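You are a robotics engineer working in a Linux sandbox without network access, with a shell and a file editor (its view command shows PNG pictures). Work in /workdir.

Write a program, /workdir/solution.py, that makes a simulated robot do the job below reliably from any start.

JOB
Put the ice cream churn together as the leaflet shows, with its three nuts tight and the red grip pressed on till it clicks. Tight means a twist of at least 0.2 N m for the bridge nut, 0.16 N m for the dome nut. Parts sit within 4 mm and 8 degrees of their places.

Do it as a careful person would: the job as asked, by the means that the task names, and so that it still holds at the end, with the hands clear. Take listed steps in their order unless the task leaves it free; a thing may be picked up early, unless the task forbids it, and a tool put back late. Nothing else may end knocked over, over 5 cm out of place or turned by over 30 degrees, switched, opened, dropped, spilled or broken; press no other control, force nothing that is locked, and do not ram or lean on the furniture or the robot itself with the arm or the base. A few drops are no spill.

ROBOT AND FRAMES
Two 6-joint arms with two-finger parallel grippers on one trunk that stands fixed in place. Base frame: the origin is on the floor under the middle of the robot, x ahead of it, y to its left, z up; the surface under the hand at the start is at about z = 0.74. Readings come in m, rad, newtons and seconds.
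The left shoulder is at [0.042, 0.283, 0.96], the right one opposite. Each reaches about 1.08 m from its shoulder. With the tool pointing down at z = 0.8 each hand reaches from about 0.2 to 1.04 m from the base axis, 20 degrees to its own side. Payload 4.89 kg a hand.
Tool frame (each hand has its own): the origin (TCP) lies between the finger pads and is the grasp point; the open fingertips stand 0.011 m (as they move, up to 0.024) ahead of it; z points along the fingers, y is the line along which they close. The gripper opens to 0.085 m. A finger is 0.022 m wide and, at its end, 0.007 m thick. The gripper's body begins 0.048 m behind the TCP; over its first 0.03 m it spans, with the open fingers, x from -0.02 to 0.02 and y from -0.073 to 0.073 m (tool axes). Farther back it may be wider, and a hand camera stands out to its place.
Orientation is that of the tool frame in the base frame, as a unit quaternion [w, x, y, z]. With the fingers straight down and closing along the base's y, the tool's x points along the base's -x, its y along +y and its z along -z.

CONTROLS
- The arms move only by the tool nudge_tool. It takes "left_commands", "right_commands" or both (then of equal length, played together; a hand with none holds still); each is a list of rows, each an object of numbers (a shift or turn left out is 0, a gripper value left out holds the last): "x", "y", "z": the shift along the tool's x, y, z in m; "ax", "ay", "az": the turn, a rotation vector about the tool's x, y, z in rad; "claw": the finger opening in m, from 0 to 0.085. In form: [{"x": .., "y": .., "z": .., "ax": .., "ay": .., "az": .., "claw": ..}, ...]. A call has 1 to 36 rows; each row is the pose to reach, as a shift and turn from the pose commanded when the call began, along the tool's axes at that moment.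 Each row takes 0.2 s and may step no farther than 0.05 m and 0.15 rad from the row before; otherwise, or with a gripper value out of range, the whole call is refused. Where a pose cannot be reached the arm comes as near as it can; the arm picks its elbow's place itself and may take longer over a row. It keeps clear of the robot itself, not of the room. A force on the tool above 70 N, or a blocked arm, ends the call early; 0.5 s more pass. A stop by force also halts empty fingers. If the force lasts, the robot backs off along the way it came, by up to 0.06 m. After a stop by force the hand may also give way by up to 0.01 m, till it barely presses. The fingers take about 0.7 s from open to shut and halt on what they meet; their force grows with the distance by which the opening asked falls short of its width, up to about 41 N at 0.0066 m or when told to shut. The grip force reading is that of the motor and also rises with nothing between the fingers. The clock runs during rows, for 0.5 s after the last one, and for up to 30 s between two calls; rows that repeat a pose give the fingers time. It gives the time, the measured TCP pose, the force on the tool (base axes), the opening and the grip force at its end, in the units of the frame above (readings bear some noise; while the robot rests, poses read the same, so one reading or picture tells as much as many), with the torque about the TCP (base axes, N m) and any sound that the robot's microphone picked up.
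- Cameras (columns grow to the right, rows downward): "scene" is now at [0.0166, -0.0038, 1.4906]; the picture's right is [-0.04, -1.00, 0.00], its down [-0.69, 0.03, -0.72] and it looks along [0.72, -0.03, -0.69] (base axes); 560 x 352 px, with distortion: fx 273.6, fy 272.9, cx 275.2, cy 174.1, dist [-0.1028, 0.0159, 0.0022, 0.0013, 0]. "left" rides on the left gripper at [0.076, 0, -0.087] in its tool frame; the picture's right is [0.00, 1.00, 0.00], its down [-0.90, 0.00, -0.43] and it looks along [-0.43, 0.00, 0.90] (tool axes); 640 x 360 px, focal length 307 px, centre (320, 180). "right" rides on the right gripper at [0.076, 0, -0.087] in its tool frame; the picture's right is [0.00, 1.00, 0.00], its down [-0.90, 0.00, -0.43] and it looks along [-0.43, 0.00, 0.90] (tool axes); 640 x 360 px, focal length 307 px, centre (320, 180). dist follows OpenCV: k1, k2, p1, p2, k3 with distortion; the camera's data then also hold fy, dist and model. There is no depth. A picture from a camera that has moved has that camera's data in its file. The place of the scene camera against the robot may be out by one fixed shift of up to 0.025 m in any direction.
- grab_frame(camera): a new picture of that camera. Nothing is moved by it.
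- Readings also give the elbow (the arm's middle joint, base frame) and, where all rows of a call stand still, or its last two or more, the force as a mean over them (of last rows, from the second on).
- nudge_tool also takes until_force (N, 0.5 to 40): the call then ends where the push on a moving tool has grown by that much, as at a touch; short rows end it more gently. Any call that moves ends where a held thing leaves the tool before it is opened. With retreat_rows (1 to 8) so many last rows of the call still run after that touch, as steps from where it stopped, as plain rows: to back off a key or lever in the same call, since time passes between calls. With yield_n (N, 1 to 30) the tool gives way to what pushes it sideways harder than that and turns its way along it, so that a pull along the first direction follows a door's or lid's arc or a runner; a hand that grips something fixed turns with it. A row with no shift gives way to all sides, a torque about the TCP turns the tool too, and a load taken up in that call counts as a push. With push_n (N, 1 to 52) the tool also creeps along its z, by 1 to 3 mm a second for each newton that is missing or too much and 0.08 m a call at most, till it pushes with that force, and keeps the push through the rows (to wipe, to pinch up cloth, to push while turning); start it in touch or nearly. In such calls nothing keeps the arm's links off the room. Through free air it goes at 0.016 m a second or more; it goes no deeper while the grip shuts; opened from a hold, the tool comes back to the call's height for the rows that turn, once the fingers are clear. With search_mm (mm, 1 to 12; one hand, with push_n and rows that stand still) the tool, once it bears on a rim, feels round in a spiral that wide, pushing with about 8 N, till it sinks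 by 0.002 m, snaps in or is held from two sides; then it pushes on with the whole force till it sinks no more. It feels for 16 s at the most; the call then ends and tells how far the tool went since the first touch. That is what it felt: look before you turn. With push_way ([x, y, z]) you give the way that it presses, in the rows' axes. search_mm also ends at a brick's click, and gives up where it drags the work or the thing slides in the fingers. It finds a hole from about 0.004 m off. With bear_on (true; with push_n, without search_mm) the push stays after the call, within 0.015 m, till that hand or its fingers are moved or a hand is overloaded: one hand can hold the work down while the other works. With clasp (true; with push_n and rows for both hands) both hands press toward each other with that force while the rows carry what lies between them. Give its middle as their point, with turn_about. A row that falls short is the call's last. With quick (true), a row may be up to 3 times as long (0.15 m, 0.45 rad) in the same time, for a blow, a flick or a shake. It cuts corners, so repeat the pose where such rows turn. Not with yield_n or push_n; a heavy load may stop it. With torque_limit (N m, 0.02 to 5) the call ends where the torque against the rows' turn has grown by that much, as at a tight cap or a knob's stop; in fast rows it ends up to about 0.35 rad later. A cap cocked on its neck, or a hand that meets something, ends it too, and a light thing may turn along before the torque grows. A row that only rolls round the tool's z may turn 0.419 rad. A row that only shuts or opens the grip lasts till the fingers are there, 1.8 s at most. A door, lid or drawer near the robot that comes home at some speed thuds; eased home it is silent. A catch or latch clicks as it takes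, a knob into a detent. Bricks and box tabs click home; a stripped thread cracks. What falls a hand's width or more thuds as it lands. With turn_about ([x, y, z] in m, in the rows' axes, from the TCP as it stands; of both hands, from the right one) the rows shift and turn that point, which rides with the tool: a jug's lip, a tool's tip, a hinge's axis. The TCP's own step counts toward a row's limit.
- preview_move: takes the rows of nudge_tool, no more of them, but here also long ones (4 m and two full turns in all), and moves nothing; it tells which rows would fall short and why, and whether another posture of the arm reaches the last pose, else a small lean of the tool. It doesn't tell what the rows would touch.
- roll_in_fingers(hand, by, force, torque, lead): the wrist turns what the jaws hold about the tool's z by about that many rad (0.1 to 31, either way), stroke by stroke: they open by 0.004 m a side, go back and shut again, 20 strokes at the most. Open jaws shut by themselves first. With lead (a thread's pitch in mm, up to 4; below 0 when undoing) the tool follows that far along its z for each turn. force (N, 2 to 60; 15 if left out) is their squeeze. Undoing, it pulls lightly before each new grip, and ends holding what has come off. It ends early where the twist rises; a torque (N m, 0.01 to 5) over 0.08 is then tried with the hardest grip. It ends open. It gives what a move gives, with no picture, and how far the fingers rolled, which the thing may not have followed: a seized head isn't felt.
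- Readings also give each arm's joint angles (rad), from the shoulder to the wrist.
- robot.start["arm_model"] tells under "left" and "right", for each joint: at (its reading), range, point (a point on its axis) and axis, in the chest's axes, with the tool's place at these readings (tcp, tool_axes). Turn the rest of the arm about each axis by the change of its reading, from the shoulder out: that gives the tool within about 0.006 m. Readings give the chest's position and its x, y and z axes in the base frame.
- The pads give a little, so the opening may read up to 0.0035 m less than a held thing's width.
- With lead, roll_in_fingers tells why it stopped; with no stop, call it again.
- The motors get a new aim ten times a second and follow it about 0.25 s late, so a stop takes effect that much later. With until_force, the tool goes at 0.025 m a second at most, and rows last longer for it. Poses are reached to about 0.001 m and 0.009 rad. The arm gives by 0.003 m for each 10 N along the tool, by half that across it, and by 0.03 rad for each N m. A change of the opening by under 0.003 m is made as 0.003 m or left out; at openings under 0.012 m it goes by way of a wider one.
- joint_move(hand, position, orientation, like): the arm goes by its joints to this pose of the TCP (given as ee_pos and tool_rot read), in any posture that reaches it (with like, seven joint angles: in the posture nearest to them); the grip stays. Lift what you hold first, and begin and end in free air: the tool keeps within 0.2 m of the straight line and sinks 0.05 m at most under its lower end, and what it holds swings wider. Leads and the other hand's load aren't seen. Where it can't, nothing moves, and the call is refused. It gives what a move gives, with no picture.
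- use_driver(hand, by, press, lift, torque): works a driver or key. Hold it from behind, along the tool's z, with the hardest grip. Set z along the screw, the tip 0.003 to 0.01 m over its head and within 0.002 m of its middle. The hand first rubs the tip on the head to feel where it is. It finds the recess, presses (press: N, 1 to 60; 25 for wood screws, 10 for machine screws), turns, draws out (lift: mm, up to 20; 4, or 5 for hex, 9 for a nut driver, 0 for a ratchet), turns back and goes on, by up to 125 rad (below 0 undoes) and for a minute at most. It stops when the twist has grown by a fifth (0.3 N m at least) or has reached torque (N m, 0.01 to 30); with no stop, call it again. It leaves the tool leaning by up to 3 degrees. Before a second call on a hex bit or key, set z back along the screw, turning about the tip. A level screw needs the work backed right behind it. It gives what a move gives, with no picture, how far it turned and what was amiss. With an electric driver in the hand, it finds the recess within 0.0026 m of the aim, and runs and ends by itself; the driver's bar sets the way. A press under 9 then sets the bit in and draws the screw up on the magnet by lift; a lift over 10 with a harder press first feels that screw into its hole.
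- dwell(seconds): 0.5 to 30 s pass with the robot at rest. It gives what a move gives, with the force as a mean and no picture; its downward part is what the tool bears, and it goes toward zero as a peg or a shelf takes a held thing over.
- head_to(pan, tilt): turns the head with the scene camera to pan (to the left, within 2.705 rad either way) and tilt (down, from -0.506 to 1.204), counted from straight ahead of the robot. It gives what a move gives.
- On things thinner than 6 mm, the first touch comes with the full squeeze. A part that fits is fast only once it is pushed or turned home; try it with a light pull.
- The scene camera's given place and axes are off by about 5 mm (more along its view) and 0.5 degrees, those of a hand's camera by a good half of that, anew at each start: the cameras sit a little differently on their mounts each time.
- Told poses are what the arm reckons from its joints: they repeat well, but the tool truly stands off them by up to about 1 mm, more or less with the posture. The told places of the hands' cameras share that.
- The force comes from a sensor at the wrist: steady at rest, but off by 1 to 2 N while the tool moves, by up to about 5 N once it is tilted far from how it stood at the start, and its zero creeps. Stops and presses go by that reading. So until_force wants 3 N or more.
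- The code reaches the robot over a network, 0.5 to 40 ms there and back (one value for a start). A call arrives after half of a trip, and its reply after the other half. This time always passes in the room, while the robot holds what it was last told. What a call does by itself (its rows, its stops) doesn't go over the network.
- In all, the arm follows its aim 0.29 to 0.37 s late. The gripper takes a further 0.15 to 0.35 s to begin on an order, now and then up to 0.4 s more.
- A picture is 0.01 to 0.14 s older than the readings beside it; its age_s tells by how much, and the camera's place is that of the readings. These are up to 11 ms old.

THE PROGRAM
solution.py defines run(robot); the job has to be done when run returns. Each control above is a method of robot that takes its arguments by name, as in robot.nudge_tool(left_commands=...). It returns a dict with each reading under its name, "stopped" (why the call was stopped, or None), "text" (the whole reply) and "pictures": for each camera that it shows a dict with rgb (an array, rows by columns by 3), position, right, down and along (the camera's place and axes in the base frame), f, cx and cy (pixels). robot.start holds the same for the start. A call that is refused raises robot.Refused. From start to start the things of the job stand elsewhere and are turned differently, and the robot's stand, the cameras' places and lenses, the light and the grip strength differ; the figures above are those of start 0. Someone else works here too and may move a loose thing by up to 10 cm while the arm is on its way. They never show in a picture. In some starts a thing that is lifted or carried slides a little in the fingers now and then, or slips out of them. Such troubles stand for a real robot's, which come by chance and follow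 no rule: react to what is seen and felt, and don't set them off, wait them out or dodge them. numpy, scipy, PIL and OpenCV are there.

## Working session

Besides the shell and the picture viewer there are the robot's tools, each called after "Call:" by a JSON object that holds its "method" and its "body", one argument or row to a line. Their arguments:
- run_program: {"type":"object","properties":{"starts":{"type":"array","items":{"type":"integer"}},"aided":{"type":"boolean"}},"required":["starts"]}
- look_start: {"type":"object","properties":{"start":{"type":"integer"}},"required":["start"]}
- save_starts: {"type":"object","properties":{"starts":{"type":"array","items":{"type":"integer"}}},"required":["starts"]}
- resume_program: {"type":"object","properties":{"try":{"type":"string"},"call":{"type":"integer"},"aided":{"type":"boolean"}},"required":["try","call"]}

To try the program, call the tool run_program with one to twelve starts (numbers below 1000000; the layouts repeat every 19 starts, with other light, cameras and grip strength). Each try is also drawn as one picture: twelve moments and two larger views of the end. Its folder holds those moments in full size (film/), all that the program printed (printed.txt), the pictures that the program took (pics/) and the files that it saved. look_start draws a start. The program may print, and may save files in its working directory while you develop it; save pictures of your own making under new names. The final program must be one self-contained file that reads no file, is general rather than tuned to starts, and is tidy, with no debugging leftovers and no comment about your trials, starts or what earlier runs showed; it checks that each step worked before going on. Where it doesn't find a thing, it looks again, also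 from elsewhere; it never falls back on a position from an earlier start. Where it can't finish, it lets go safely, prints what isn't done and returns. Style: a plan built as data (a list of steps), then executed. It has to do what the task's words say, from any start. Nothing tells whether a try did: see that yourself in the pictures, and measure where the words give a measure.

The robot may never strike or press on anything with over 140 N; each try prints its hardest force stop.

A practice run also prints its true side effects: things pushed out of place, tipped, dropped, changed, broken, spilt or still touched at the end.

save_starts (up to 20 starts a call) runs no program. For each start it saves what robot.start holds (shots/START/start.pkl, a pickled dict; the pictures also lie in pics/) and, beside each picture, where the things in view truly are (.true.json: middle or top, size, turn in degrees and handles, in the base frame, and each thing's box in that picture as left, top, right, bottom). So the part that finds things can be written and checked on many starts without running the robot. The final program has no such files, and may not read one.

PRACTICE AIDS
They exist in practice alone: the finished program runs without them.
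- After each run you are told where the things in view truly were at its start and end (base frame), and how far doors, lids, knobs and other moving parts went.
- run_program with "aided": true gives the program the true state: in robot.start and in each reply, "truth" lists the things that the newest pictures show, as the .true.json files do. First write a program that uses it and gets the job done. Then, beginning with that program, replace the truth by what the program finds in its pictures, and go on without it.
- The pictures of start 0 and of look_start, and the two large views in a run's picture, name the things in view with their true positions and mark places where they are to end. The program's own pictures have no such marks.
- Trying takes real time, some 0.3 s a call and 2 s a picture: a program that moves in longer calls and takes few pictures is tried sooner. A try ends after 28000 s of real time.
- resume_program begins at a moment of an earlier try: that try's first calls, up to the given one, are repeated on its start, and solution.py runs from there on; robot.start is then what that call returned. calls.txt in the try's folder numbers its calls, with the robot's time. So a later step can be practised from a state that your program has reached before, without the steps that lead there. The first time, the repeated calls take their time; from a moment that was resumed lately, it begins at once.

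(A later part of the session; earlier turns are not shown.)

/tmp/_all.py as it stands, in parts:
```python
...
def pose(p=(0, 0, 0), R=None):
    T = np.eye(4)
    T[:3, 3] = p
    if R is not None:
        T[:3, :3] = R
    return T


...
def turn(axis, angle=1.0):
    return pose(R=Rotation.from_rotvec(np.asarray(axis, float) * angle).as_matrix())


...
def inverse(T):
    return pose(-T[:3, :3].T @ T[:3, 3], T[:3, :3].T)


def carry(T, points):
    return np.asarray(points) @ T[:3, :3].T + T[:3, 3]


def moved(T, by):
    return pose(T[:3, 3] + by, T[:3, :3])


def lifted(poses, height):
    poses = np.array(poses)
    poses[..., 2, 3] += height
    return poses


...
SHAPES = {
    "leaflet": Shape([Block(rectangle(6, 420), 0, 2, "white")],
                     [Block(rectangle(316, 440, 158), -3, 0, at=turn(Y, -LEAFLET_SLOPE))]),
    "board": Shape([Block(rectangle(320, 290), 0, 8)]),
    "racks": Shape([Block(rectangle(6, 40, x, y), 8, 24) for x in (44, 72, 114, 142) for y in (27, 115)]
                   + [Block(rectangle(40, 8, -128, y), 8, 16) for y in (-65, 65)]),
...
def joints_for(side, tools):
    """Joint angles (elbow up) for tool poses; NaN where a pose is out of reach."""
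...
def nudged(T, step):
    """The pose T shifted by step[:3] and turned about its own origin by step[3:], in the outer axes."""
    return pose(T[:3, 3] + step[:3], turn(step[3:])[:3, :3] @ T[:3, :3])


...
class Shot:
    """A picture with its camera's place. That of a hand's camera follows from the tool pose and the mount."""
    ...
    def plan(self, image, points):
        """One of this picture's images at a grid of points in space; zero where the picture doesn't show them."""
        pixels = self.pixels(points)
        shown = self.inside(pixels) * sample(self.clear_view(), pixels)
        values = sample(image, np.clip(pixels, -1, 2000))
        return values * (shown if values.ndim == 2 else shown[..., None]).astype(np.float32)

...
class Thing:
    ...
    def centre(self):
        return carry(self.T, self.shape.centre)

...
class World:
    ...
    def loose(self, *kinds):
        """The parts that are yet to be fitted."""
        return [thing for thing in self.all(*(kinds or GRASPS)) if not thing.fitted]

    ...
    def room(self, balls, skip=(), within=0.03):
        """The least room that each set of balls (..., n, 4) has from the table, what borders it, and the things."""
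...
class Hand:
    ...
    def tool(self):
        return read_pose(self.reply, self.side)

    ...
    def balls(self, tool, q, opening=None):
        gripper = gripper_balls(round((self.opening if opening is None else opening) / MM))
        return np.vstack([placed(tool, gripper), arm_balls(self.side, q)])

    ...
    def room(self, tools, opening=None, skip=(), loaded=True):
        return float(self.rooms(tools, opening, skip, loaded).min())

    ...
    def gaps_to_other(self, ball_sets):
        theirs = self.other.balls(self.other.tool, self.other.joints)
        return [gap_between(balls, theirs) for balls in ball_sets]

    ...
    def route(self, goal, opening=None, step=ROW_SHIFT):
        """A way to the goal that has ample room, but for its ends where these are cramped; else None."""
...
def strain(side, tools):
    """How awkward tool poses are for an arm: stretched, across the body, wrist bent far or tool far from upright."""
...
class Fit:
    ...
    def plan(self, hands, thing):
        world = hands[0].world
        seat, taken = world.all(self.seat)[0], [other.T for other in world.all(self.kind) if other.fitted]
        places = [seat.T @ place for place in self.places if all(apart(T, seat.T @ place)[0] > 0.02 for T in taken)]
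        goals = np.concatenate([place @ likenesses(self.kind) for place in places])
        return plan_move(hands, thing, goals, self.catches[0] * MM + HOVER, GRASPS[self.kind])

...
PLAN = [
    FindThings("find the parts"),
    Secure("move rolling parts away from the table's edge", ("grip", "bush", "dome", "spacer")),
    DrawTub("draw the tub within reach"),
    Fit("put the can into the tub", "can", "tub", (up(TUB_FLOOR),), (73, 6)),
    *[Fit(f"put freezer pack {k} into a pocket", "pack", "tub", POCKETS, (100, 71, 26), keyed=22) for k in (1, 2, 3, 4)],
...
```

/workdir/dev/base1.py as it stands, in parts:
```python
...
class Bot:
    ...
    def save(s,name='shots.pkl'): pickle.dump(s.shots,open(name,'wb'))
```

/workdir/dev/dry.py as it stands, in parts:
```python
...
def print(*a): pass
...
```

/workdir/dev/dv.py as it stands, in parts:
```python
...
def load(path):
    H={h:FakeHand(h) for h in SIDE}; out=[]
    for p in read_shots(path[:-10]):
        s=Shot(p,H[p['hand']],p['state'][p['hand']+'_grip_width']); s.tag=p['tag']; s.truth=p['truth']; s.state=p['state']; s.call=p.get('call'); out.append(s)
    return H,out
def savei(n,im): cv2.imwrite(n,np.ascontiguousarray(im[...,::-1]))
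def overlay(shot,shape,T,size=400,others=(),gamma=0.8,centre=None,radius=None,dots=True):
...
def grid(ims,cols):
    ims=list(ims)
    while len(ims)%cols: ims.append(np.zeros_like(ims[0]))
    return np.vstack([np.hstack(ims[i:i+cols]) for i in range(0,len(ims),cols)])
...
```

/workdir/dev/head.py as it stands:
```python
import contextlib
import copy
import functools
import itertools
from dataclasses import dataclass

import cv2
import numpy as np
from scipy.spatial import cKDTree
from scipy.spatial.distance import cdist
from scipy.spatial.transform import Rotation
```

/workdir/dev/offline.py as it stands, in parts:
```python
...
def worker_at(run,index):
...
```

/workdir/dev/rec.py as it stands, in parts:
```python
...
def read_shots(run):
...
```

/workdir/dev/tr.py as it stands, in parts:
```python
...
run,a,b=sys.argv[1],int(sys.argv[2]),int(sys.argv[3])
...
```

View /workdir/runs/020_start77/film.png

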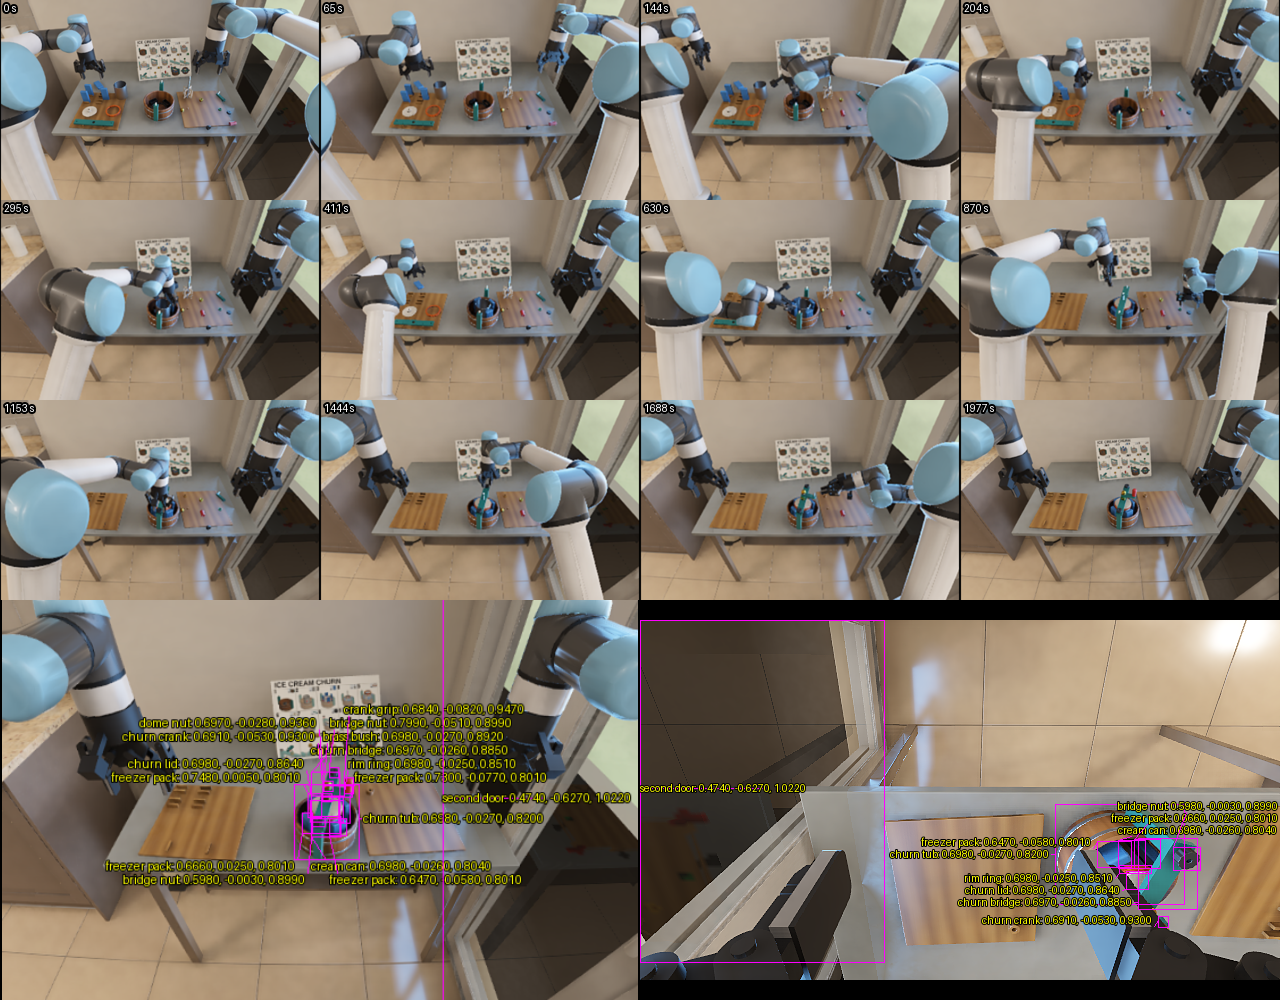

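```bash
cd /workdir; cat dev/lg.sh dev/tr.py; grep -n "== " runs/020_start77/log.txt | sed -n 4,10p | cut -c1-80; awk '/== 7 /,/== 8 /' runs/020_start77/log.txt | sed -E 's/ +/ /g' | cut -c1-135 | head -64
```

```text
#!/bin/bash
# lg.sh run from to : log between step indices
awk -v a="$2" -v b="${3:-$2}" '/\] == /{on=($3>=a && $3<=b)} on' /workdir/runs/$1/log.txt | sed -e 's/  */ /g' -e 's/\[ /[/g' | cut -c1-${W:-170}
# tr.py run from to kind... : true poses at each picture
exec(open('/workdir/dev/dv.py').read())
run,a,b=sys.argv[1],int(sys.argv[2]),int(sys.argv[3])
for p in read_shots(run):
    if a<=p['call']<=b:
        out=[]
        for t in p['truth'] or []:
            if NAMES.get(t['name']) in sys.argv[4:]:
                if t['name'] in('freezer pack','bridge nut') and np.linalg.norm(np.subtract(t['centre'],p['state'][p['hand']+'_ee_pos']))>.06: continue
                out.append('%s %s tilt %.1f yaw %.0f'%(NAMES[t['name']],' '.join('%.1f'%(x*1e3) for x in t['centre']),t['tilt'],t['yaw']))
        print(p['call'],' | '.join(out))
55:[73] == 3 put the can into the tub real 455 sim 188
65:[98] == 4 put freezer pack 1 into a pocket real 506 sim 240
75:[123] == 5 put freezer pack 2 into a pocket real 571 sim 300
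85:[148] == 6 put freezer pack 3 into a pocket real 631 sim 353
95:[174] == 7 put freezer pack 4 into a pocket real 684 sim 406
179:[355] == 8 put the dasher into the can real 966 sim 641
189:[381] == 9 put the rim ring on the can real 1028 sim 701
[174] == 7 put freezer pack 4 into a pocket real 684 sim 406
[178] locate pack 0.69 0.7 [1.0155 0.444 0.7489] 90 0.74
[178] move left 1.4 [45, 45]
[180] pregrasp pack 0.6 [-0. -0.1 -0.1 -3.9 1. -1.9]
[183] gripped None 43.9 44.0 [ 0.4 -0.1 0.3 -0.1 0.4 -1.8] [-0.3 -0.9 0.6]
[189] hold pack 0.64 [ 6.3 -0.9 7.8 5. 109.3 12.8] firm 0.52 old 0.49
[189] seat tub 0.5 [-0.3 0.3 -0.3 0.1 -1.2 5.6] [ 0.6981 -0.0253 0.7395]
[192] peck row 20 (left): F 69.3 [ 0.6 -0.3 0. 0.2 -0.2 2.2] [-0.6 1.6 2.1]
[193] hold pack 0.65 [ 0. 0. 0. -1. 0.3 1.1] firm 0.65 old 0.65
[196] peck row 6 (left): F 69.4 [-0.6 0.5 0. -1.4 0.7 1.6] [-0.1 0.8 2. ]
[197] hold pack 0.65 [ 0. 0. -0. -0.4 -0.4 0.4] firm 0.65 old 0.65
[200] peck row 6 (left): F 69.2 [-0.3 -0.9 0. -1.4 0.7 1.6] [-0.6 1.6 1.4]
[201] hold pack 0.65 [-0. 0. 0. -0.6 -0.1 0.6] firm 0.65 old 0.65
[204] peck row 6 (left): F 69.1 [ 0.5 0.9 0. 7.3 -0.6 -4.9] [-0.5 0.7 1.6]
[205] hold pack 0.64 [ 0. 0. -0. 0.3 -0.3 -0.3] firm 0.64 old 0.64
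[208] peck row 5 (left): F 69.3 [-0.8 -0.3 0. -0.4 -4.3 -9.1] [-0.5 1.2 1.9]
[209] hold pack 0.66 [ 0.1 0. -0.1 0.1 -0.3 -0.3] firm 0.66 old 0.65
[212] peck row 6 (left): F 69.4 [ 0.5 1.1 0. 0.5 -2.7 39. ] [-0.4 1.6 2. ]
[213] hold pack 0.64 [ 0.1 0. -0. -0.4 0.1 0.6] firm 0.64 old 0.64
[216] peck row 6 (left): F 69.2 [ 1.5 -0.4 0. 1.5 -1.5 10.4] [-0.7 0.4 1.6]
[217] hold pack 0.63 [-0. 0. 0. -0.2 0. 0.1] firm 0.63 old 0.63
[220] peck row 6 (left): F 69.4 [-1.4 0.6 0. 1.5 -1.5 10.4] [-0.2 0.5 1. ]
[221] hold pack 0.64 [ 0. 0. 0. 0. -0.3 -0.2] firm 0.64 old 0.64
[224] peck row 6 (left): F 69.2 [-0.4 -1.3 0. 0.1 -1.3 21.4] [-0.7 1.2 1.5]
[225] hold pack 0.65 [-0. -0. 0.1 -0.3 0.5 0.6] firm 0.65 old 0.64
[228] peck row 6 (left): F 69.3 [ 0.6 0.6 0. 2.1 -1.8 -39.6] [-0.8 1. 2. ]
[229] hold pack 0.63 [ 0. -0. 0. 0.3 -0.2 -0.5] firm 0.63 old 0.63
[236] hold pack 0.71 [-0.2 -0. 0.1 -0.3 -0.3 0.8] firm 0.71 old 0.73
[236] seat tub 0.5 [ 0.1 -0.2 -0. -0.3 -1.4 0.9] [ 0.6982 -0.0255 0.7397]
[239] peck row 18 (left): F 71.3 [ 0.2 -0.2 0. 0.7 -5.4 -0.9] [0.1 1. 1.4]
[240] hold pack 0.64 [-0.2 0.4 0.3 2.1 2.4 -4.1] firm 0.64 old 0.58
[243] peck row 6 (left): F 71.5 [-0. 1.6 0. 0.9 -1.2 -2.1] [-1.8 0.5 1.7]
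[244] hold pack 0.64 [-0.3 0.3 0.3 2.3 1.9 -4.2] firm 0.64 old 0.58
[247] peck row 6 (left): F 71.6 [-0.5 0.4 0. 0. -1.3 55.7] [-0.1 0.5 0.6]
[248] hold pack 0.65 [-0.2 0.3 0.3 2. 2. -3.6] firm 0.65 old 0.59
[251] peck row 6 (left): F 71.3 [ 1.1 -1. 0. 2.8 0.1 -40. ] [-0.5 0.7 1.5]
[252] hold pack 0.61 [-0.3 0.3 0.3 2.4 1.9 -4.5] firm 0.61 old 0.57
[255] peck row 5 (left): F 71.2 [ -1.7 -0.1 0. 2.1 -0.5 -10.5] [0.2 1.2 1.6]
[256] hold pack 0.64 [-0.2 0.4 0.3 2.2 2.2 -4.3] firm 0.64 old 0.58
[259] peck row 6 (left): F 71.2 [ -0.4 -1.4 0. 2.1 -0.5 -10.5] [-0.7 2.2 1.7]
[260] hold pack 0.64 [-0.3 0.3 0.3 2.4 2.7 -4.4] firm 0.64 old 0.57
[263] peck row 5 (left): F 71.3 [ 0.6 -1. 0. -0.8 -0.1 59.9] [-0.5 1. 1.2]
[264] hold pack 0.63 [-0.3 0.3 0.4 1.8 2.5 -3.1] firm 0.63 old 0.57
[267] peck row 5 (left): F 71.2 [ 1.7 1.4 0. 0.5 0. -33.8] [-0.8 1. 1.2]
[268] hold pack 0.63 [-0.2 0.3 0.3 2.2 2. -4.1] firm 0.63 old 0.57
[271] peck row 6 (left): F 71.4 [ -0.7 1. 0. -1.1 -0.7 -43.4] [-0.6 1. 1.2]
[272] hold pack 0.64 [-0.3 0.3 0.3 2.5 1.7 -4.4] firm 0.64 old 0.57
[275] peck row 6 (left): F 71.5 [-1.7 -1.4 0. 0.3 0.9 17.2] [0.1 1.2 1.6]
[276] hold pack 0.65 [-0.2 0.4 0.3 2.3 2.5 -4.4] firm 0.65 old 0.58
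[283] hold pack 0.73 [-0.3 0.3 0.4 2.2 2.7 -3.6] firm 0.73 old 0.64
[283] seat tub 0.5 [ 0. 0.1 0. 0. -1. 0.6] [ 0.6982 -0.0254 0.7398]
[286] peck row 18 (left): F 70.7 [ 0.8 -1.2 0. -2.6 -5.4 -7.2] [-0.4 1.4 2.1]
[287] hold pack 0.61 [-0.4 -0. 0.5 0.5 -1.8 -1. ] firm 0.61 old 0.58
[290] peck row 6 (left): F 71.0 [ 1.5 0.4 0. -1.6 -3.8 40.9] [-0.1 0.8 0.8]
[291] hold pack 0.61 [-0.4 -0. 0.4 0.1 -1.6 -0.2] firm 0.61 old 0.58
[294] peck row 6 (left): F 71.2 [-0.2 2.5 0. 0.8 -2.6 15.4] [-1.1 1.2 1. ]
[295] hold pack 0.62 [-0.3 0. 0.4 0.6 -1.3 -1. ] firm 0.62 old 0.58
[298] peck row 6 (left): F 70.9 [ -0.7 -0.5 0. 1.2 -2.4 -63.4] [0.2 1.2 1.5]
[299] hold pack 0.61 [-0.4 -0.1 0.6 1.2 -1.5 -1.5] firm 0.61 old 0.57
[302] peck row 6 (left): F 70.6 [ 0.4 -1.9 0. 0.7 -2.3 -18.8] [-0.2 1.3 1.4]
[303] hold pack 0.57 [-0.3 0. 0.4 0.7 -1.5 -1.3] firm 0.57 old 0.55
[306] peck row 5 (left): F 71.0 [-1.2 1. 0. 0.6 -3.4 0.4] [-0.7 0.5 1.1]
[307] hold pack 0.62 [-0.3 0. 0.4 0.7 -1.3 -1.2] firm 0.62 old 0.58
[310] peck row 6 (left): F 71.0 [-0.9 0. 0. 0.3 -2.4 65.5] [0.3 0.3 1. ]
```

```bash
cd /workdir; awk '/== 7 /,/== 8 /' runs/020_start77/log.txt | sed -E 's/ +/ /g' | cut -c1-135 | tail -14; python3 dev/tr.py 020_start77 176 196 pack; python3 dev/tr.py 020_start77 234 241 pack;  python3 dev/tr.py 020_start77 325 355 pack; python3 - <<'EOF'
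exec(open('/workdir/dev/dv.py').read())
S=[p for p in read_shots('020_start77') if p['call'] in (185,187,189,193,234,236)]
print([p['call'] for p in S])
from PIL import Image
Image.fromarray(np.vstack([np.hstack([p['rgb'] for p in S[i:i+2]]) for i in (0,2) if len(S[i:i+2])==2])).save('/workdir/v/a.png')
EOF
```

```text
[330] hold pack 0.71 [-0.6 -0.1 0.7 0.6 -2. -0.1] firm 0.71 old 0.67
[330] seat tub 0.49 [ 0.1 -0.3 -0.2 -0.6 0.1 0.3] [ 0.6983 -0.0257 0.7395]
[333] peck row 19 (left): F 70.0 [ 0.2 -0.6 0. -2.2 -4.4 3.9] [-0.1 0.8 1.6]
[334] hold pack 0.66 [-0.1 -0. 0.2 0.6 0.1 -0.7] firm 0.66 old 0.62
[337] peck row 6 (left): F 70.0 [-0.7 -2.1 0. -2.1 3.4 -5. ] [0. 2. 1.7]
[338] hold pack 0.59 [-0.1 0. 0.2 0.6 -0.5 -1.2] firm 0.59 old 0.59
[341] peck row 4 (left): F 72.1 [ 3.5 0.6 0. 0.3 -8. -57.1] [-0.8 1.9 0.7]
[342] hold pack 0.51 [ -9.4 0.5 -5.9 -1.8 -151.9 -6.2] firm 0.23 old 0.06
[345] peck row 20 (left): F 26.7 [ 2.9 0.7 0. 1.4 -2.2 -58.7] [0.1 2.1 1. ]
[346] hold pack 0.54 [-0. -0.2 0.1 -0.2 -1.6 3. ] firm 0.54 old 0.54
[349] peck row 16 (left): F 0.8 [ 0.4 0.1 0. -0.5 0.5 -4.3] [-0.7 2.2 1.3]
[350] hold pack 0.49 [-0.1 -0.3 0.1 1.9 -1.9 2.6] firm 0.49 old 0.48
[355] confirm pack 0.59 [ -0.5 1.3 0.4 6.9 11.8 -10.1]
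[355] == 8 put the dasher into the can real 966 sim 641
176 
178 
180 
186 pack 680.0 103.0 807.0 tilt 180.0 yaw -148
188 pack 587.0 44.0 807.0 tilt 180.0 yaw -148
193 pack 664.0 28.0 872.0 tilt 174.0 yaw -148
235 pack 583.0 46.0 814.0 tilt 173.0 yaw -148
240 pack 663.0 28.0 872.0 tilt 174.0 yaw -147
327 pack 677.0 105.0 809.0 tilt 173.0 yaw -148
329 pack 584.0 46.0 811.0 tilt 173.0 yaw -148
334 pack 663.0 28.0 872.0 tilt 173.0 yaw -147
338 pack 662.0 27.0 872.0 tilt 173.0 yaw -148
342 
346 pack 669.0 25.0 828.0 tilt 180.0 yaw -151
350 pack 667.0 25.0 802.0 tilt 180.0 yaw -148
353 
355 
[193]Traceback (most recent call last):
  File "<stdin>", line 5, in <module>
    return _nx.concatenate(arrs, 0, dtype=dtype, casting=casting)
           ~~~~~~~~~~~~~~~^^^^^^^^^^^^^^^^^^^^^^^^^^^^^^^^^^^^^^^
ValueError: need at least one array to concatenate
```

View /workdir/v/a.png

```text
The path /workdir/v/a.png does not exist. Please provide a valid path.
```

```bash
cd /workdir; export OMP_NUM_THREADS=1; cat dev/dv.py | sed -n 1,76p | grep -n "^def " ; sed -n '/^def overlay/,/^def /p' dev/dv.py | head -24; sed -n '/^class Matches/,$p;/^class Match/,$p' src/40_vision.py | uniq | head -150
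```

```text
11:def load(path):
16:def savei(n,im): cv2.imwrite(n,np.ascontiguousarray(im[...,::-1]))
17:def overlay(shot,shape,T,size=400,others=(),gamma=0.8,centre=None,radius=None,dots=True):
29:def grid(ims,cols):
33:def joint_fit(items,hands,reaches=(10,6,3,2,2),verbose=False):
52:def scene_px(p,P):
56:def mapgrid(xr,yr,z,k):
59:def gridlines(im,xr,yr,k,step=0.1):
67:def truths(S):
73:def mosaic(S,G):
def overlay(shot,shape,T,size=400,others=(),gamma=0.8,centre=None,radius=None,dots=True):
    c=carry(T,shape.centre if centre is None else centre); d=np.linalg.norm(c-shot.camera[:3,3])
    px=shot.pixels(c); r=(radius or shape.radius)/d*shot.focal*1.15+3; k=size/(2*r)
    A=np.array([[k,0,size/2-k*px[0]],[0,k,size/2-k*px[1]]])
    im=cv2.warpAffine((255*(shot.rgb/255.)**gamma).astype(np.uint8),A,(size,size),flags=cv2.INTER_CUBIC)
    if dots:
        m=Match(shot,shape,T,2,list(others)+(shot.fingers() if not np.allclose(T,shot.tool) else []),spacing=min(3,7/k))
        if len(m):
            w=m.misses(T,1.0)[1]
            for p,q in zip(m.pixels,w):
                cv2.circle(im,tuple(np.round((A@[*p,1])*16).astype(int)),14,(0,255,0) if q>0.4 else (255,0,255),-1,cv2.LINE_AA,4)
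    return im
def grid(ims,cols):
class Match:
    """A shape's visible edge points in one picture, each with the picture's edges that lie near it."""

    def __init__(self, shot, shape, T, reach, others=(), spacing=3.0, strictness=0.75):
        self.shot = shot
        eye = carry(inverse(T), shot.camera[:3, 3])
        scale = np.linalg.norm(eye - shape.centre) / shot.focal
        points, along, out, paints, outline = shape.edges(eye, max(spacing * scale, shape.radius / 40))
        self.total = max(len(points), 1)
        world = carry(T, points)
        pixels = shot.pixels(world)
        keep = np.flatnonzero(shot.inside(pixels))
        keep = keep[~shot.hidden(world[keep], others)]
        self.points, self.pixels, paints, outline = points[keep], pixels[keep], paints[keep], outline[keep]
        self.outline = outline
        if not len(keep):
            return
        tangent = unit(shot.pixels(carry(T, self.points + MM * along[keep])) - self.pixels)
        self.normals = tangent[:, ::-1] * (1, -1)
        away = shot.pixels(carry(T, self.points + MM * out[keep])) - self.pixels
        self.normals *= np.where((self.normals * away).sum(1) < 0, -1, 1)[:, None]

        steps = np.arange(-np.ceil(reach) - 2.5, np.ceil(reach) + 2.6, 0.5)
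        line = self.pixels[:, None] + steps[:, None] * self.normals[:, None]
        one, other = (sample(shot.smooth, line + sign * tangent[:, None]) for sign in (-1, 1))
        colour = (one + other + sample(shot.smooth, line)) / 3
        rise = np.linalg.norm(colour[:, 2:] - colour[:, :-2], axis=-1)
        slant = np.linalg.norm(one - other, axis=-1)[:, 1:-1] / 2
        before, here, after = rise[:, 3:-5], rise[:, 4:-4], rise[:, 5:-3]
        peak = (here >= before) & (here > after)
        bend = np.minimum(before - 2 * here + after, -1e-6)
        self.offsets = steps[5:-5] + np.where(peak, 0.25 * (before - after) / bend, 0)
        straight = here ** 2 / (here ** 2 + 4 * slant[:, 4:-4] ** 2 + 1e-6)
        self.quality = peak * straight * here ** 2 / (here ** 2 + EDGE_CONTRAST ** 2)
        for paint in set(paints) - {""}:
            rows = paints == paint
            cover = sample(shot.mask(paint), line[rows])
            inner, outer = cover[:, 1:-9], cover[:, 9:-1]
            fits = np.where(outline[rows, None], inner * (1 - 0.7 * outer), 0.8 * np.maximum(inner, outer))
            self.quality[rows] *= 1 - strictness * (1 - fits)

    def __len__(self):
        return len(self.points)

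    def misses(self, T, sigma):
        """For each point, how far its likeliest edge lies from it at pose T, and how sure that edge is."""
        now = ((self.shot.pixels(carry(T, self.points)) - self.pixels) * self.normals).sum(1)
        gaps = self.offsets - now[:, None]
        weights = self.quality * np.exp(-0.5 * (gaps / sigma) ** 2)
        best = weights.argmax(1)[:, None]
        return np.take_along_axis(gaps, best, 1)[:, 0], np.take_along_axis(weights, best, 1)[:, 0]

    def equations(self, T, sigma):
        """Weighted rows for a step of the shape, the same for a step of the camera's mount, and their targets."""
        gaps, weights = self.misses(T, sigma)
        world, camera = carry(T, self.points), self.shot.camera
        q = carry(inverse(camera), world)
        pull = np.column_stack([self.normals, -(self.normals * q[:, :2]).sum(1) / q[:, 2]]) * self.shot.focal / q[:, 2:]
        pull = pull @ camera[:3, :3].T
        weights = np.sqrt(weights * min(1.0, 40 / len(self)))[:, None] / (0.35 + 0.15 * sigma)
        by_shape = np.hstack([pull, np.cross(world - T[:3, 3], pull)])
        axes = self.shot.tool[:3, :3]
        by_mount = -np.hstack([pull @ axes, np.cross(world - camera[:3, 3], pull) @ axes])
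        return by_shape * weights, by_mount * weights, gaps * weights[:, 0]

    def scan(self, poses, blur):
        """For each of many poses near the one matched, how well the picture's edges run along the shape's."""
        world = self.points @ poses[:, :3, :3].transpose(0, 2, 1) + poses[:, None, :3, 3]
        return (sample(self.shot.grain(blur), self.shot.pixels(world)) * doubled(self.normals)).sum((1, 2))

def stiffness(shifts, turns, axes=np.eye(3)):
    """The information matrix of a pose known to these spreads along and about the given axes."""
    both = np.kron(np.eye(2), axes)
    return both @ np.diag(np.r_[np.broadcast_to(shifts, 3), np.broadcast_to(turns, 3)] ** -2.0) @ both.T

def matches_for(shape, T, shots, reach, others=(), strictness=0.75):
    matches = [Match(shot, shape, T, reach, [*others, *shot.fingers(), *shot.screens], strictness=strictness)
               for shot in shots if shot.faces(shape, T)]
    return [m for m in matches if len(m) > 5]

def fit(shape, T, shots, prior, others=(), reaches=(8, 4, 2), anchor=None):
    """Move a pose till the shape's edges lie on the pictures' edges. Returns the pose and the last matches."""
    anchor = T if anchor is None else anchor
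    for reach in reaches:
        matches = matches_for(shape, T, shots, reach, others, 0.75 if reach > 1.9 else 0.3)
        for sigma in np.geomspace(reach * 0.8, reach * 0.4, 5):
            H, g = prior.copy(), prior @ step_between(T, anchor)
            for match in matches:
                rows, _, targets = match.equations(T, sigma)
                H, g = H + rows.T @ rows, g + rows.T @ targets
            T = nudged(T, np.linalg.solve(H, g))
    return T, matches

def agreement(matches, T, slack=1.0):
    """The share of the edge points that lie on a fitting edge of the pictures."""
    return float(sum(m.misses(T, slack)[1].sum() for m in matches) / (sum(len(m) for m in matches) + 15))

def centre_mount(hand, shots):
    """Shift a hand's camera till its picture of the finger pads matches."""
    for span, blur in ((13, 2.0), (3, 0.7)):
        along = np.linspace(-span, span, 13) * MM
        shifts = np.array([shift(x, y, z) for x in along for y in along for z in along])
        score = sum(Match(s, s.fingers()[0][0], s.tool, 1, spacing=4).scan(s.tool @ shifts, blur) for s in shots)
        hand.mount = moved(hand.mount, -shifts[score.argmax(), :3, 3])

def calibrate(hand, shots, landmarks):
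    """Fit how a camera sits on its hand, from the finger pads and from level things at known heights."""
    poses = [T for _, T in landmarks]
    size = 6 * (len(poses) + 1)
    for reach in (5, 3, 2, 1.5):
        pads = [Match(s, s.fingers()[0][0], s.tool, min(reach, 3)) for s in shots if s.opening > 0.08]
        seen = [matches_for(shape, T, shots, reach) for (shape, _), T in zip(landmarks, poses)]
        for sigma in np.geomspace(reach * 0.7, reach * 0.4, 4):
            H, g = np.zeros((size, size)), np.zeros(size)
            H[:6, :6] = stiffness(0.004, 0.006)
            g[:6] = H[:6, :6] @ step_between(hand.mount, NOMINAL_MOUNT)
            for match in pads:
                _, rows, targets = match.equations(match.shot.tool, min(sigma, 1.2))
                H[:6, :6] += rows.T @ rows
                g[:6] += rows.T @ targets
            for i, (matches, T) in enumerate(zip(seen, poses)):
                own, prior = np.arange(6) + 6 * (i + 1), stiffness((0.01, 0.01, 0.0004), (0.0005, 0.0005, 0.05))
                H[np.ix_(own, own)] += prior
                g[own] += prior @ step_between(T, landmarks[i][1])
                for match in matches:
                    by_shape, by_mount, targets = match.equations(T, sigma)
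                    rows, both = np.hstack([by_mount, by_shape]), np.r_[:6, own]
                    H[np.ix_(both, both)] += rows.T @ rows
                    g[both] += rows.T @ targets
            steps = np.linalg.solve(H, g).reshape(-1, 6)
            hand.mount = nudged(hand.mount, steps[0])
            poses = [nudged(T, step) for T, step in zip(poses, steps[1:])]
```

```bash
cd /workdir; export OMP_NUM_THREADS=1; cat > /tmp/c.py <<'EOF'
exec(open('/workdir/dev/dv.py').read())
run='020_start77'; d=pickle.load(open(f'/workdir/runs/{run}/state8.pkl','rb'))
class H: side='left'; mount=d['mounts'][0]
P=[p for p in read_shots(run) if p['call'] in (186,188,193)]
S=[Shot(p,H,p['state']['left_grip_width']) for p in P]
t=[t for t in P[0]['truth'] if t['name']=='freezer pack' and np.linalg.norm(np.subtract(t['centre'],S[0].tool[:3,3]))<.06][0]
sh=SHAPES['pack']; T=pose(t['centre'])@turn(Z,np.radians(-t['yaw']*0+t['yaw']))@pose(-sh.centre); hold=inverse(S[0].tool)@T
print(t); bad=nudged(hold,np.array([6.3,-.9,7.8,5,109.3,12.8])*1e-3)
savei('/workdir/v/a.png',grid([overlay(s,sh,s.tool@h,430) for h in (hold,bad) for s in S],3))
EOF
python3 /tmp/c.py
```

```text
{'name': 'freezer pack', 'centre': [0.68, 0.103, 0.807], 'size': [0.044, 0.018, 0.095], 'yaw': -148.0, 'tilt': 180, 'foot_top_z': [0.759, 0.854]}
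```

View /workdir/v/a.png

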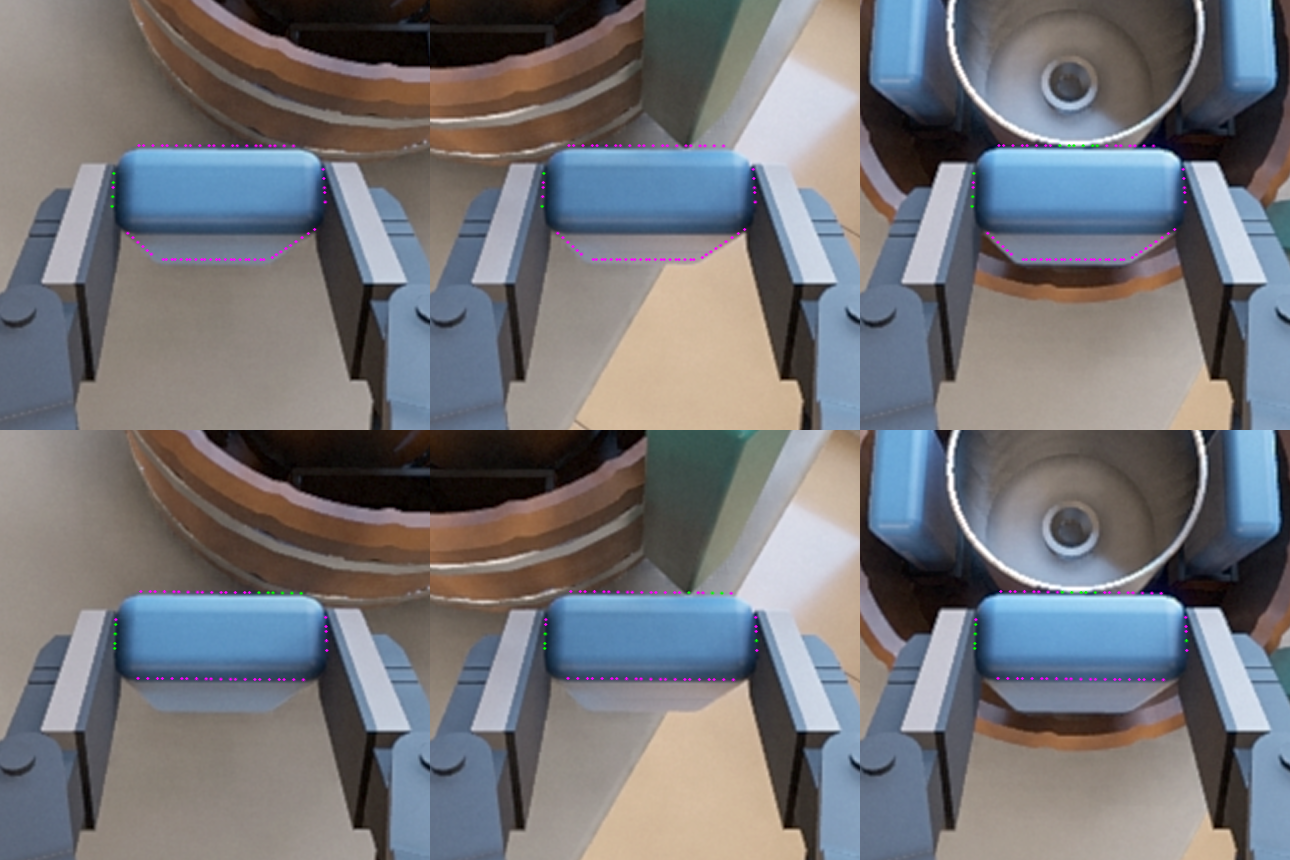

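```bash
cd /workdir; export OMP_NUM_THREADS=1; W=120 dev/lg.sh 020_start57 9 | grep -v "^.* hold" | head -24; W=120 dev/lg.sh 020_start57 9 | grep " hold" | head -5; W=120 dev/lg.sh 020_start81 16 | grep -v " hold .* \[-\?0\.[0-9]* -\?0" | head -18;  grep -B6 -A5 "fell short" runs/020_start61/log.txt | sed -E 's/ +/ /g' | cut -c1-120; sed -n 144,147p runs/020_start61/calls.txt | cut -c1-200
```

```text
[220] == 9 put the rim ring on the can real 722 sim 495
[224] locate ring 0.54 0.62 [0.7414 0.2282 0.7545] 0 0.7485
[224] move right 0.7 [30, 30]
[227] pregrasp ring 0.56 [0.3 0.2 -0.1 -3.4 -0.6 -0.1]
[230] gripped None 9.2 10.4 [-0.6 -0.5 0.4 1.2 -3.8 0.6] [0.9 -1.9 2.1]
[237] seat can 0.83 [0.3 0.1 0.6 0.6 -0.4 -0. ] [0.6998 0.0644 0.754 ]
[240] peck row 31 (right): F 7.9 [0.2 0.7 0. -2.5 5.6 -3.2] [1.2 0.2 1.9]
[244] peck row 7 (right): F 8.1 [-1. -0.3 0. 5.8 -3.2 0.1] [0.9 -0.3 2.3]
[248] peck row 6 (right): F 7.9 [1. -0.5 0. 0.8 3.1 2.6] [1. -0.5 1. ]
[252] peck row 8 (right): F 7.9 [-1.9 -0.6 0. 0.3 -3.6 1.2] [1.3 -0.7 1.9]
[256] peck row 6 (right): F 10.5 [1.9 1.3 0. 0.4 3.4 -2.1] [1.2 -1.1 1.9]
[260] peck row 8 (right): F 8.1 [1. -1.3 0. 8.2 3.7 -0.2] [0.9 -0.6 0.9]
[264] peck row 7 (right): F 8.6 [-0.9 -1.1 0. 1.2 -2.6 -0.9] [1. -0.7 1.8]
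[268] peck row 5 (right): F 10.8 [-2.7 -0.6 0. 0.5 -3.7 -0.2] [0.3 -1.1 1.8]
[272] peck row 6 (right): F 10.7 [-1.2 1.6 0. 2.9 4.5 -1.3] [0.8 -0.9 1.5]
[276] peck row 7 (right): F 10.7 [2.1 -0.5 0. 6.7 -0.6 8.7] [0.6 -1.1 1.2]
[284] seat can 0.86 [-0.2 0.1 0.7 0.6 0.6 -0. ] [0.6996 0.0645 0.7541]
[287] peck row 32 (right): F 7.6 [0.4 0.6 0. 0.3 0.7 -0.5] [0.5 -0.9 2.2]
[293] confirm ring 0.78 [-0.4 -0.4 1.4 -0.1 3.1 -0. ]
[237] hold ring 0.64 [0.7 1.1 -3.9 -56.4 7. 26.5] firm 0.34 old 0.2
[241] hold ring 0.71 [-0.2 -0.1 -0.6 -25.4 -25.8 13. ] firm 0.71 old 0.28
[245] hold ring 0.7 [-0.2 0.2 0.2 -6.3 -2. 4.7] firm 0.7 old 0.63
[249] hold ring 0.68 [-0.7 0.6 -1.3 -44.5 13.6 25.2] firm 0.34 old 0.23
[253] hold ring 0.67 [-1.4 0.1 -1.4 -36.8 -23.8 20.5] firm 0.46 old 0.26
[401] == 16 put the bush into the bridge real 1505 sim 1153
[405] locate bush 0.55 0.63 [0.6227 -0.3978 0.7578] 0 0.748
[405] twin 0.34
[405] move right 0.0 [0, 0]
[407] pregrasp bush 0.57 [-0.1 0.1 0. 14.2 1.8 -0.8]
[410] gripped None 25.6 25.4 [-0.2 -0. 0.3 -2.2 -2.8 1.5] [0.5 -0.8 0. ]
[416] seat bridge 0.78 [0.3 -1.6 0.5 -1.6 0.5 -13.7] [0.6993 -0.0405 0.8804]
[416] seat dasher 0.47 [0.6 -0.3 0.4 -0.7 0.5 13.1] [0.6999 -0.0396 0.7583]
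[419] peck row 33 (right): F 8.4 [0.6 -0. 0. -2. 3.2 -2.6] [0.5 -1.5 0.3]
[423] peck row 6 (right): F 8.2 [-1.2 -0.7 0. -2. 3.2 -2.6] [0.9 -1.1 -0.7]
[427] peck row 6 (right): F 8.5 [-0.3 0.9 0. 0.1 -6.6 5.7] [1.1 -1.9 -0.5]
[431] peck row 6 (right): F 8.4 [0.2 -0.8 0. -2. 3.2 -2.6] [0.5 -0.7 -0.9]
[435] peck row 6 (right): F 8.5 [0.8 0. 0. -0.3 -4.6 -2.6] [-0.5 -1.1 -1.2]
[439] peck row 6 (right): F 8.7 [1.6 2. 0. -0.3 -4.6 -2.6] [0.8 -2.1 0.1]
[443] peck row 11 (right): F 0.5 [-1.1 -0.3 0. -0.4 5.6 -0.6] [0.8 -1.2 0.2]
[449] confirm bush 0.6 [-0.4 -0.3 0.8 -75.2 -13.5 -0. ]
[133] == 6 put freezer pack 3 into a pocket real 603 sim 324
[138] locate pack 0.67 0.72 [1.0399 0.4506 0.7487] 90 0.7398
[138] move left 1.4 [45, 45]
[140] pregrasp pack 0.56 [-0. 0.1 0.5 -0.4 3.4 -1.5]
[143] gripped None 44.0 44.0 [ 0.6 0.4 0.2 1.2 -0.4 -1.3] [ 0.7 0.5 -1.8]
[146] TEXT nudge_tool left hand out of reach, approached as far as the arm can: row 27 (row 27: the arm would meet the o
[146] TROUBLE the left hand fell short of its goal
[149] hold pack 0.6 [-0.5 -0.1 0.2 2.1 -2.8 1.8] firm 0.6 old 0.58
[151] set down row 10 (left): F [-0.1 0.2 -0.6 -0.4 2.2 3.3] [ 1.5 2.8 -0.1]
[153] == 6 put freezer pack 3 into a pocket real 651 sim 373
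[157] locate pack 0.64 0.65 [0.6412 0.5397 0.7879] 0 0.7405
[157] move left 0.0 [15, 15]
144 347.1 s nudge_tool
145 349.7 s nudge_tool
146 355.7 s nudge_tool
147 356.8 s nudge_tool
```

```bash
cd /workdir; export OMP_NUM_THREADS=1; cat > /tmp/c.py <<'EOF'
exec(open('/workdir/dev/offline.py').read())
run='020_start61'; w=worker_at(run,6); L,Rh=w.hands
P={p['call']:p for p in read_shots(run) if 130<p['call']<160}
for c,p in P.items():
    L.reply=Rh.reply=p['state']; print(c,np.round(L.tool[:3,3],2),np.round(Rh.tool[:3,3],2),np.round(Rh.tool[:3,2],2),round(L.gaps_to_other([L.balls(L.tool,L.joints)])[0],3))
L.reply=Rh.reply=P[140]['state']; th=min(w.world.loose('pack'),key=lambda t:-t.centre[0]); th.margin=0
m=PLAN[6].plan(w.hands,th); L.load=th; L.hold=inverse(m.grasp.at); L.aim=lifted(m.start@m.grasp.at,.03)
hover=lifted(m.goal@m.grasp.at,.114); point=m.goal[:3,3]+.08*Z; camera=hover@L.mount
tool=next(T for T in [moved(hover, point - carry(camera, (aside, down, distance))) for distance in np.arange(0.14, 0.36, 0.02) for aside in (0.055, 0.035) for down in (0.0, -0.03, 0.03)] if np.isfinite(strain('left', T)) and L.room(T) > 0.012)
poses=L.route(tool,.044,.03); print(len(poses)); theirs=Rh.balls(Rh.tool,Rh.joints)
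for i,T in enumerate(poses):
    b=L.balls(T,joints_for('left',T)); D=cdist(b[:,:3],theirs[:,:3])-b[:,3:]-theirs[:,3]; a,k=np.unravel_index(D.argmin(),D.shape)
    if i>20: print(i+1,round(D.min(),3),len(b)-a,len(theirs)-k,np.round(b[a],2),np.round(theirs[k],2))
EOF
python3 /tmp/c.py 2>&1 | tail -22
```

```text
135 [0.99 0.43 0.82] [ 0.43 -0.3   1.15] [-0. -0. -1.] 0.451
138 [0.99 0.46 0.83] [ 0.43 -0.3   1.15] [-0. -0. -1.] 0.453
140 [0.96 0.48 0.8 ] [ 0.43 -0.3   1.15] [-0. -0. -1.] 0.46
149 [0.66 0.55 0.87] [ 0.43 -0.3   1.32] [-0. -0. -1.] 0.467
155 [0.7  0.54 0.86] [ 0.43 -0.3   1.32] [-0. -0. -1.] 0.459
157 [0.7  0.56 0.86] [ 0.43 -0.3   1.32] [-0. -0. -1.] 0.46
159 [0.63 0.53 0.88] [ 0.43 -0.3   1.32] [-0. -0. -1.] 0.464
35
22 0.306 90 234 [0.6  0.02 1.08 0.01] [ 0.44 -0.23  1.19  0.01]
23 0.286 90 234 [0.57 0.02 1.08 0.01] [ 0.44 -0.23  1.19  0.01]
24 0.267 100 234 [0.55 0.01 1.09 0.01] [ 0.44 -0.23  1.19  0.01]
25 0.251 100 234 [0.52 0.   1.09 0.01] [ 0.44 -0.23  1.19  0.01]
26 0.24 100 234 [ 0.49 -0.    1.09  0.01] [ 0.44 -0.23  1.19  0.01]
27 0.232 103 234 [ 0.48 -0.02  1.07  0.01] [ 0.44 -0.23  1.19  0.01]
28 0.232 103 234 [ 0.48 -0.02  1.07  0.01] [ 0.44 -0.23  1.19  0.01]
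29 0.245 104 253 [ 0.49 -0.02  1.04  0.01] [ 0.44 -0.25  1.15  0.  ]
30 0.257 103 253 [ 0.48 -0.02  1.02  0.01] [ 0.44 -0.25  1.15  0.  ]
31 0.272 102 253 [ 0.48 -0.01  0.99  0.01] [ 0.44 -0.25  1.15  0.  ]
32 0.287 100 253 [ 0.46 -0.    0.98  0.01] [ 0.44 -0.25  1.15  0.  ]
33 0.304 100 253 [ 0.46 -0.    0.95  0.01] [ 0.44 -0.25  1.15  0.  ]
34 0.322 100 316 [ 0.46 -0.    0.92  0.01] [ 0.44 -0.25  1.14  0.  ]
35 0.322 100 316 [ 0.46 -0.    0.92  0.01] [ 0.44 -0.25  1.14  0.  ]
```

```bash
cd /workdir; grep -h "TROUBLE" runs/01[4-8]*/log.txt runs/020*/log.txt | sed -E 's/^\[[0-9]+\] //' | cut -c1-70 | sort | uniq -c | sort -rn | head -30; grep -h "\] seat" runs/01[68]*/log.txt runs/020*/log.txt | awk '{k=$3; if(!(k in m)||$4<m[k])m[k]=$4; s[k]+=$4; n[k]++} END{for(k in m)print k,n[k],m[k],s[k]/n[k]}'; grep -H "search" runs/01[68]*/log.txt runs/020*/log.txt | awk '{print $1,$3}' | sed 's/runs.//; s/.log.txt.*\]//' | uniq | tr '\n' ';'
```

```text
     12 TROUBLE the left hand finds no free way
     10 TROUBLE the left hand fell short of its goal
      8 TROUBLE the right hand finds no free way
      8 TROUBLE the dome did not come tight
      7 TROUBLE the right hand finds no place to look from
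      6 TROUBLE the dome does not go into its place
      6 TROUBLE no grasp on the bridge was found
      5 TROUBLE the nut has slipped out of the fingers
      5 TROUBLE the bush has slipped out of the fingers
      4 TROUBLE the pack has slipped out of the fingers
      4 TROUBLE the grip did not click
      4 TROUBLE the fingers missed the can
      4 TROUBLE the bush is not to be seen
      4 TROUBLE row 1 steps farther than a row can; nothing moved
      4 TROUBLE no grasp on the pack was found
      4 TROUBLE no grasp on the bush was found
      3 TROUBLE there is no place to put the ring
      3 TROUBLE there is no place to put the dome
      3 TROUBLE the ring has slipped out of the fingers
      3 TROUBLE the bridge has slipped out of the fingers
      2 TROUBLE the ring does not go into its place
      2 TROUBLE the pack is no longer where it was
      2 TROUBLE the dome has slid too far in the fingers
      1 TROUBLE the pack does not go into its place
      1 TROUBLE the grip has slipped out of the fingers
      1 TROUBLE the fingers missed the spacer
      1 TROUBLE the crank has slipped out of the fingers
      1 TROUBLE the bush does not go into its place
can 66 0.6 0.772576
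tub 223 0.46 0.570628
nut 48 0.41 0.456458
ring 26 0.62 0.675769
dasher 118 0.21 0.423898
crank 21 0.49 0.56619
bridge 23 0.6 0.700435
dome 22 0.41 0.463182
016_start34 pack;016_start36 bush;016_start48 ring;018_start53 pack;018_start55 ring;018_start58 grip;018_start60 bridge;018_start62 bridge;018_start65 ring;020_start57 pack;020_start71 nut;020_start71 spacer;020_start71 grip;020_start77 nut;
```

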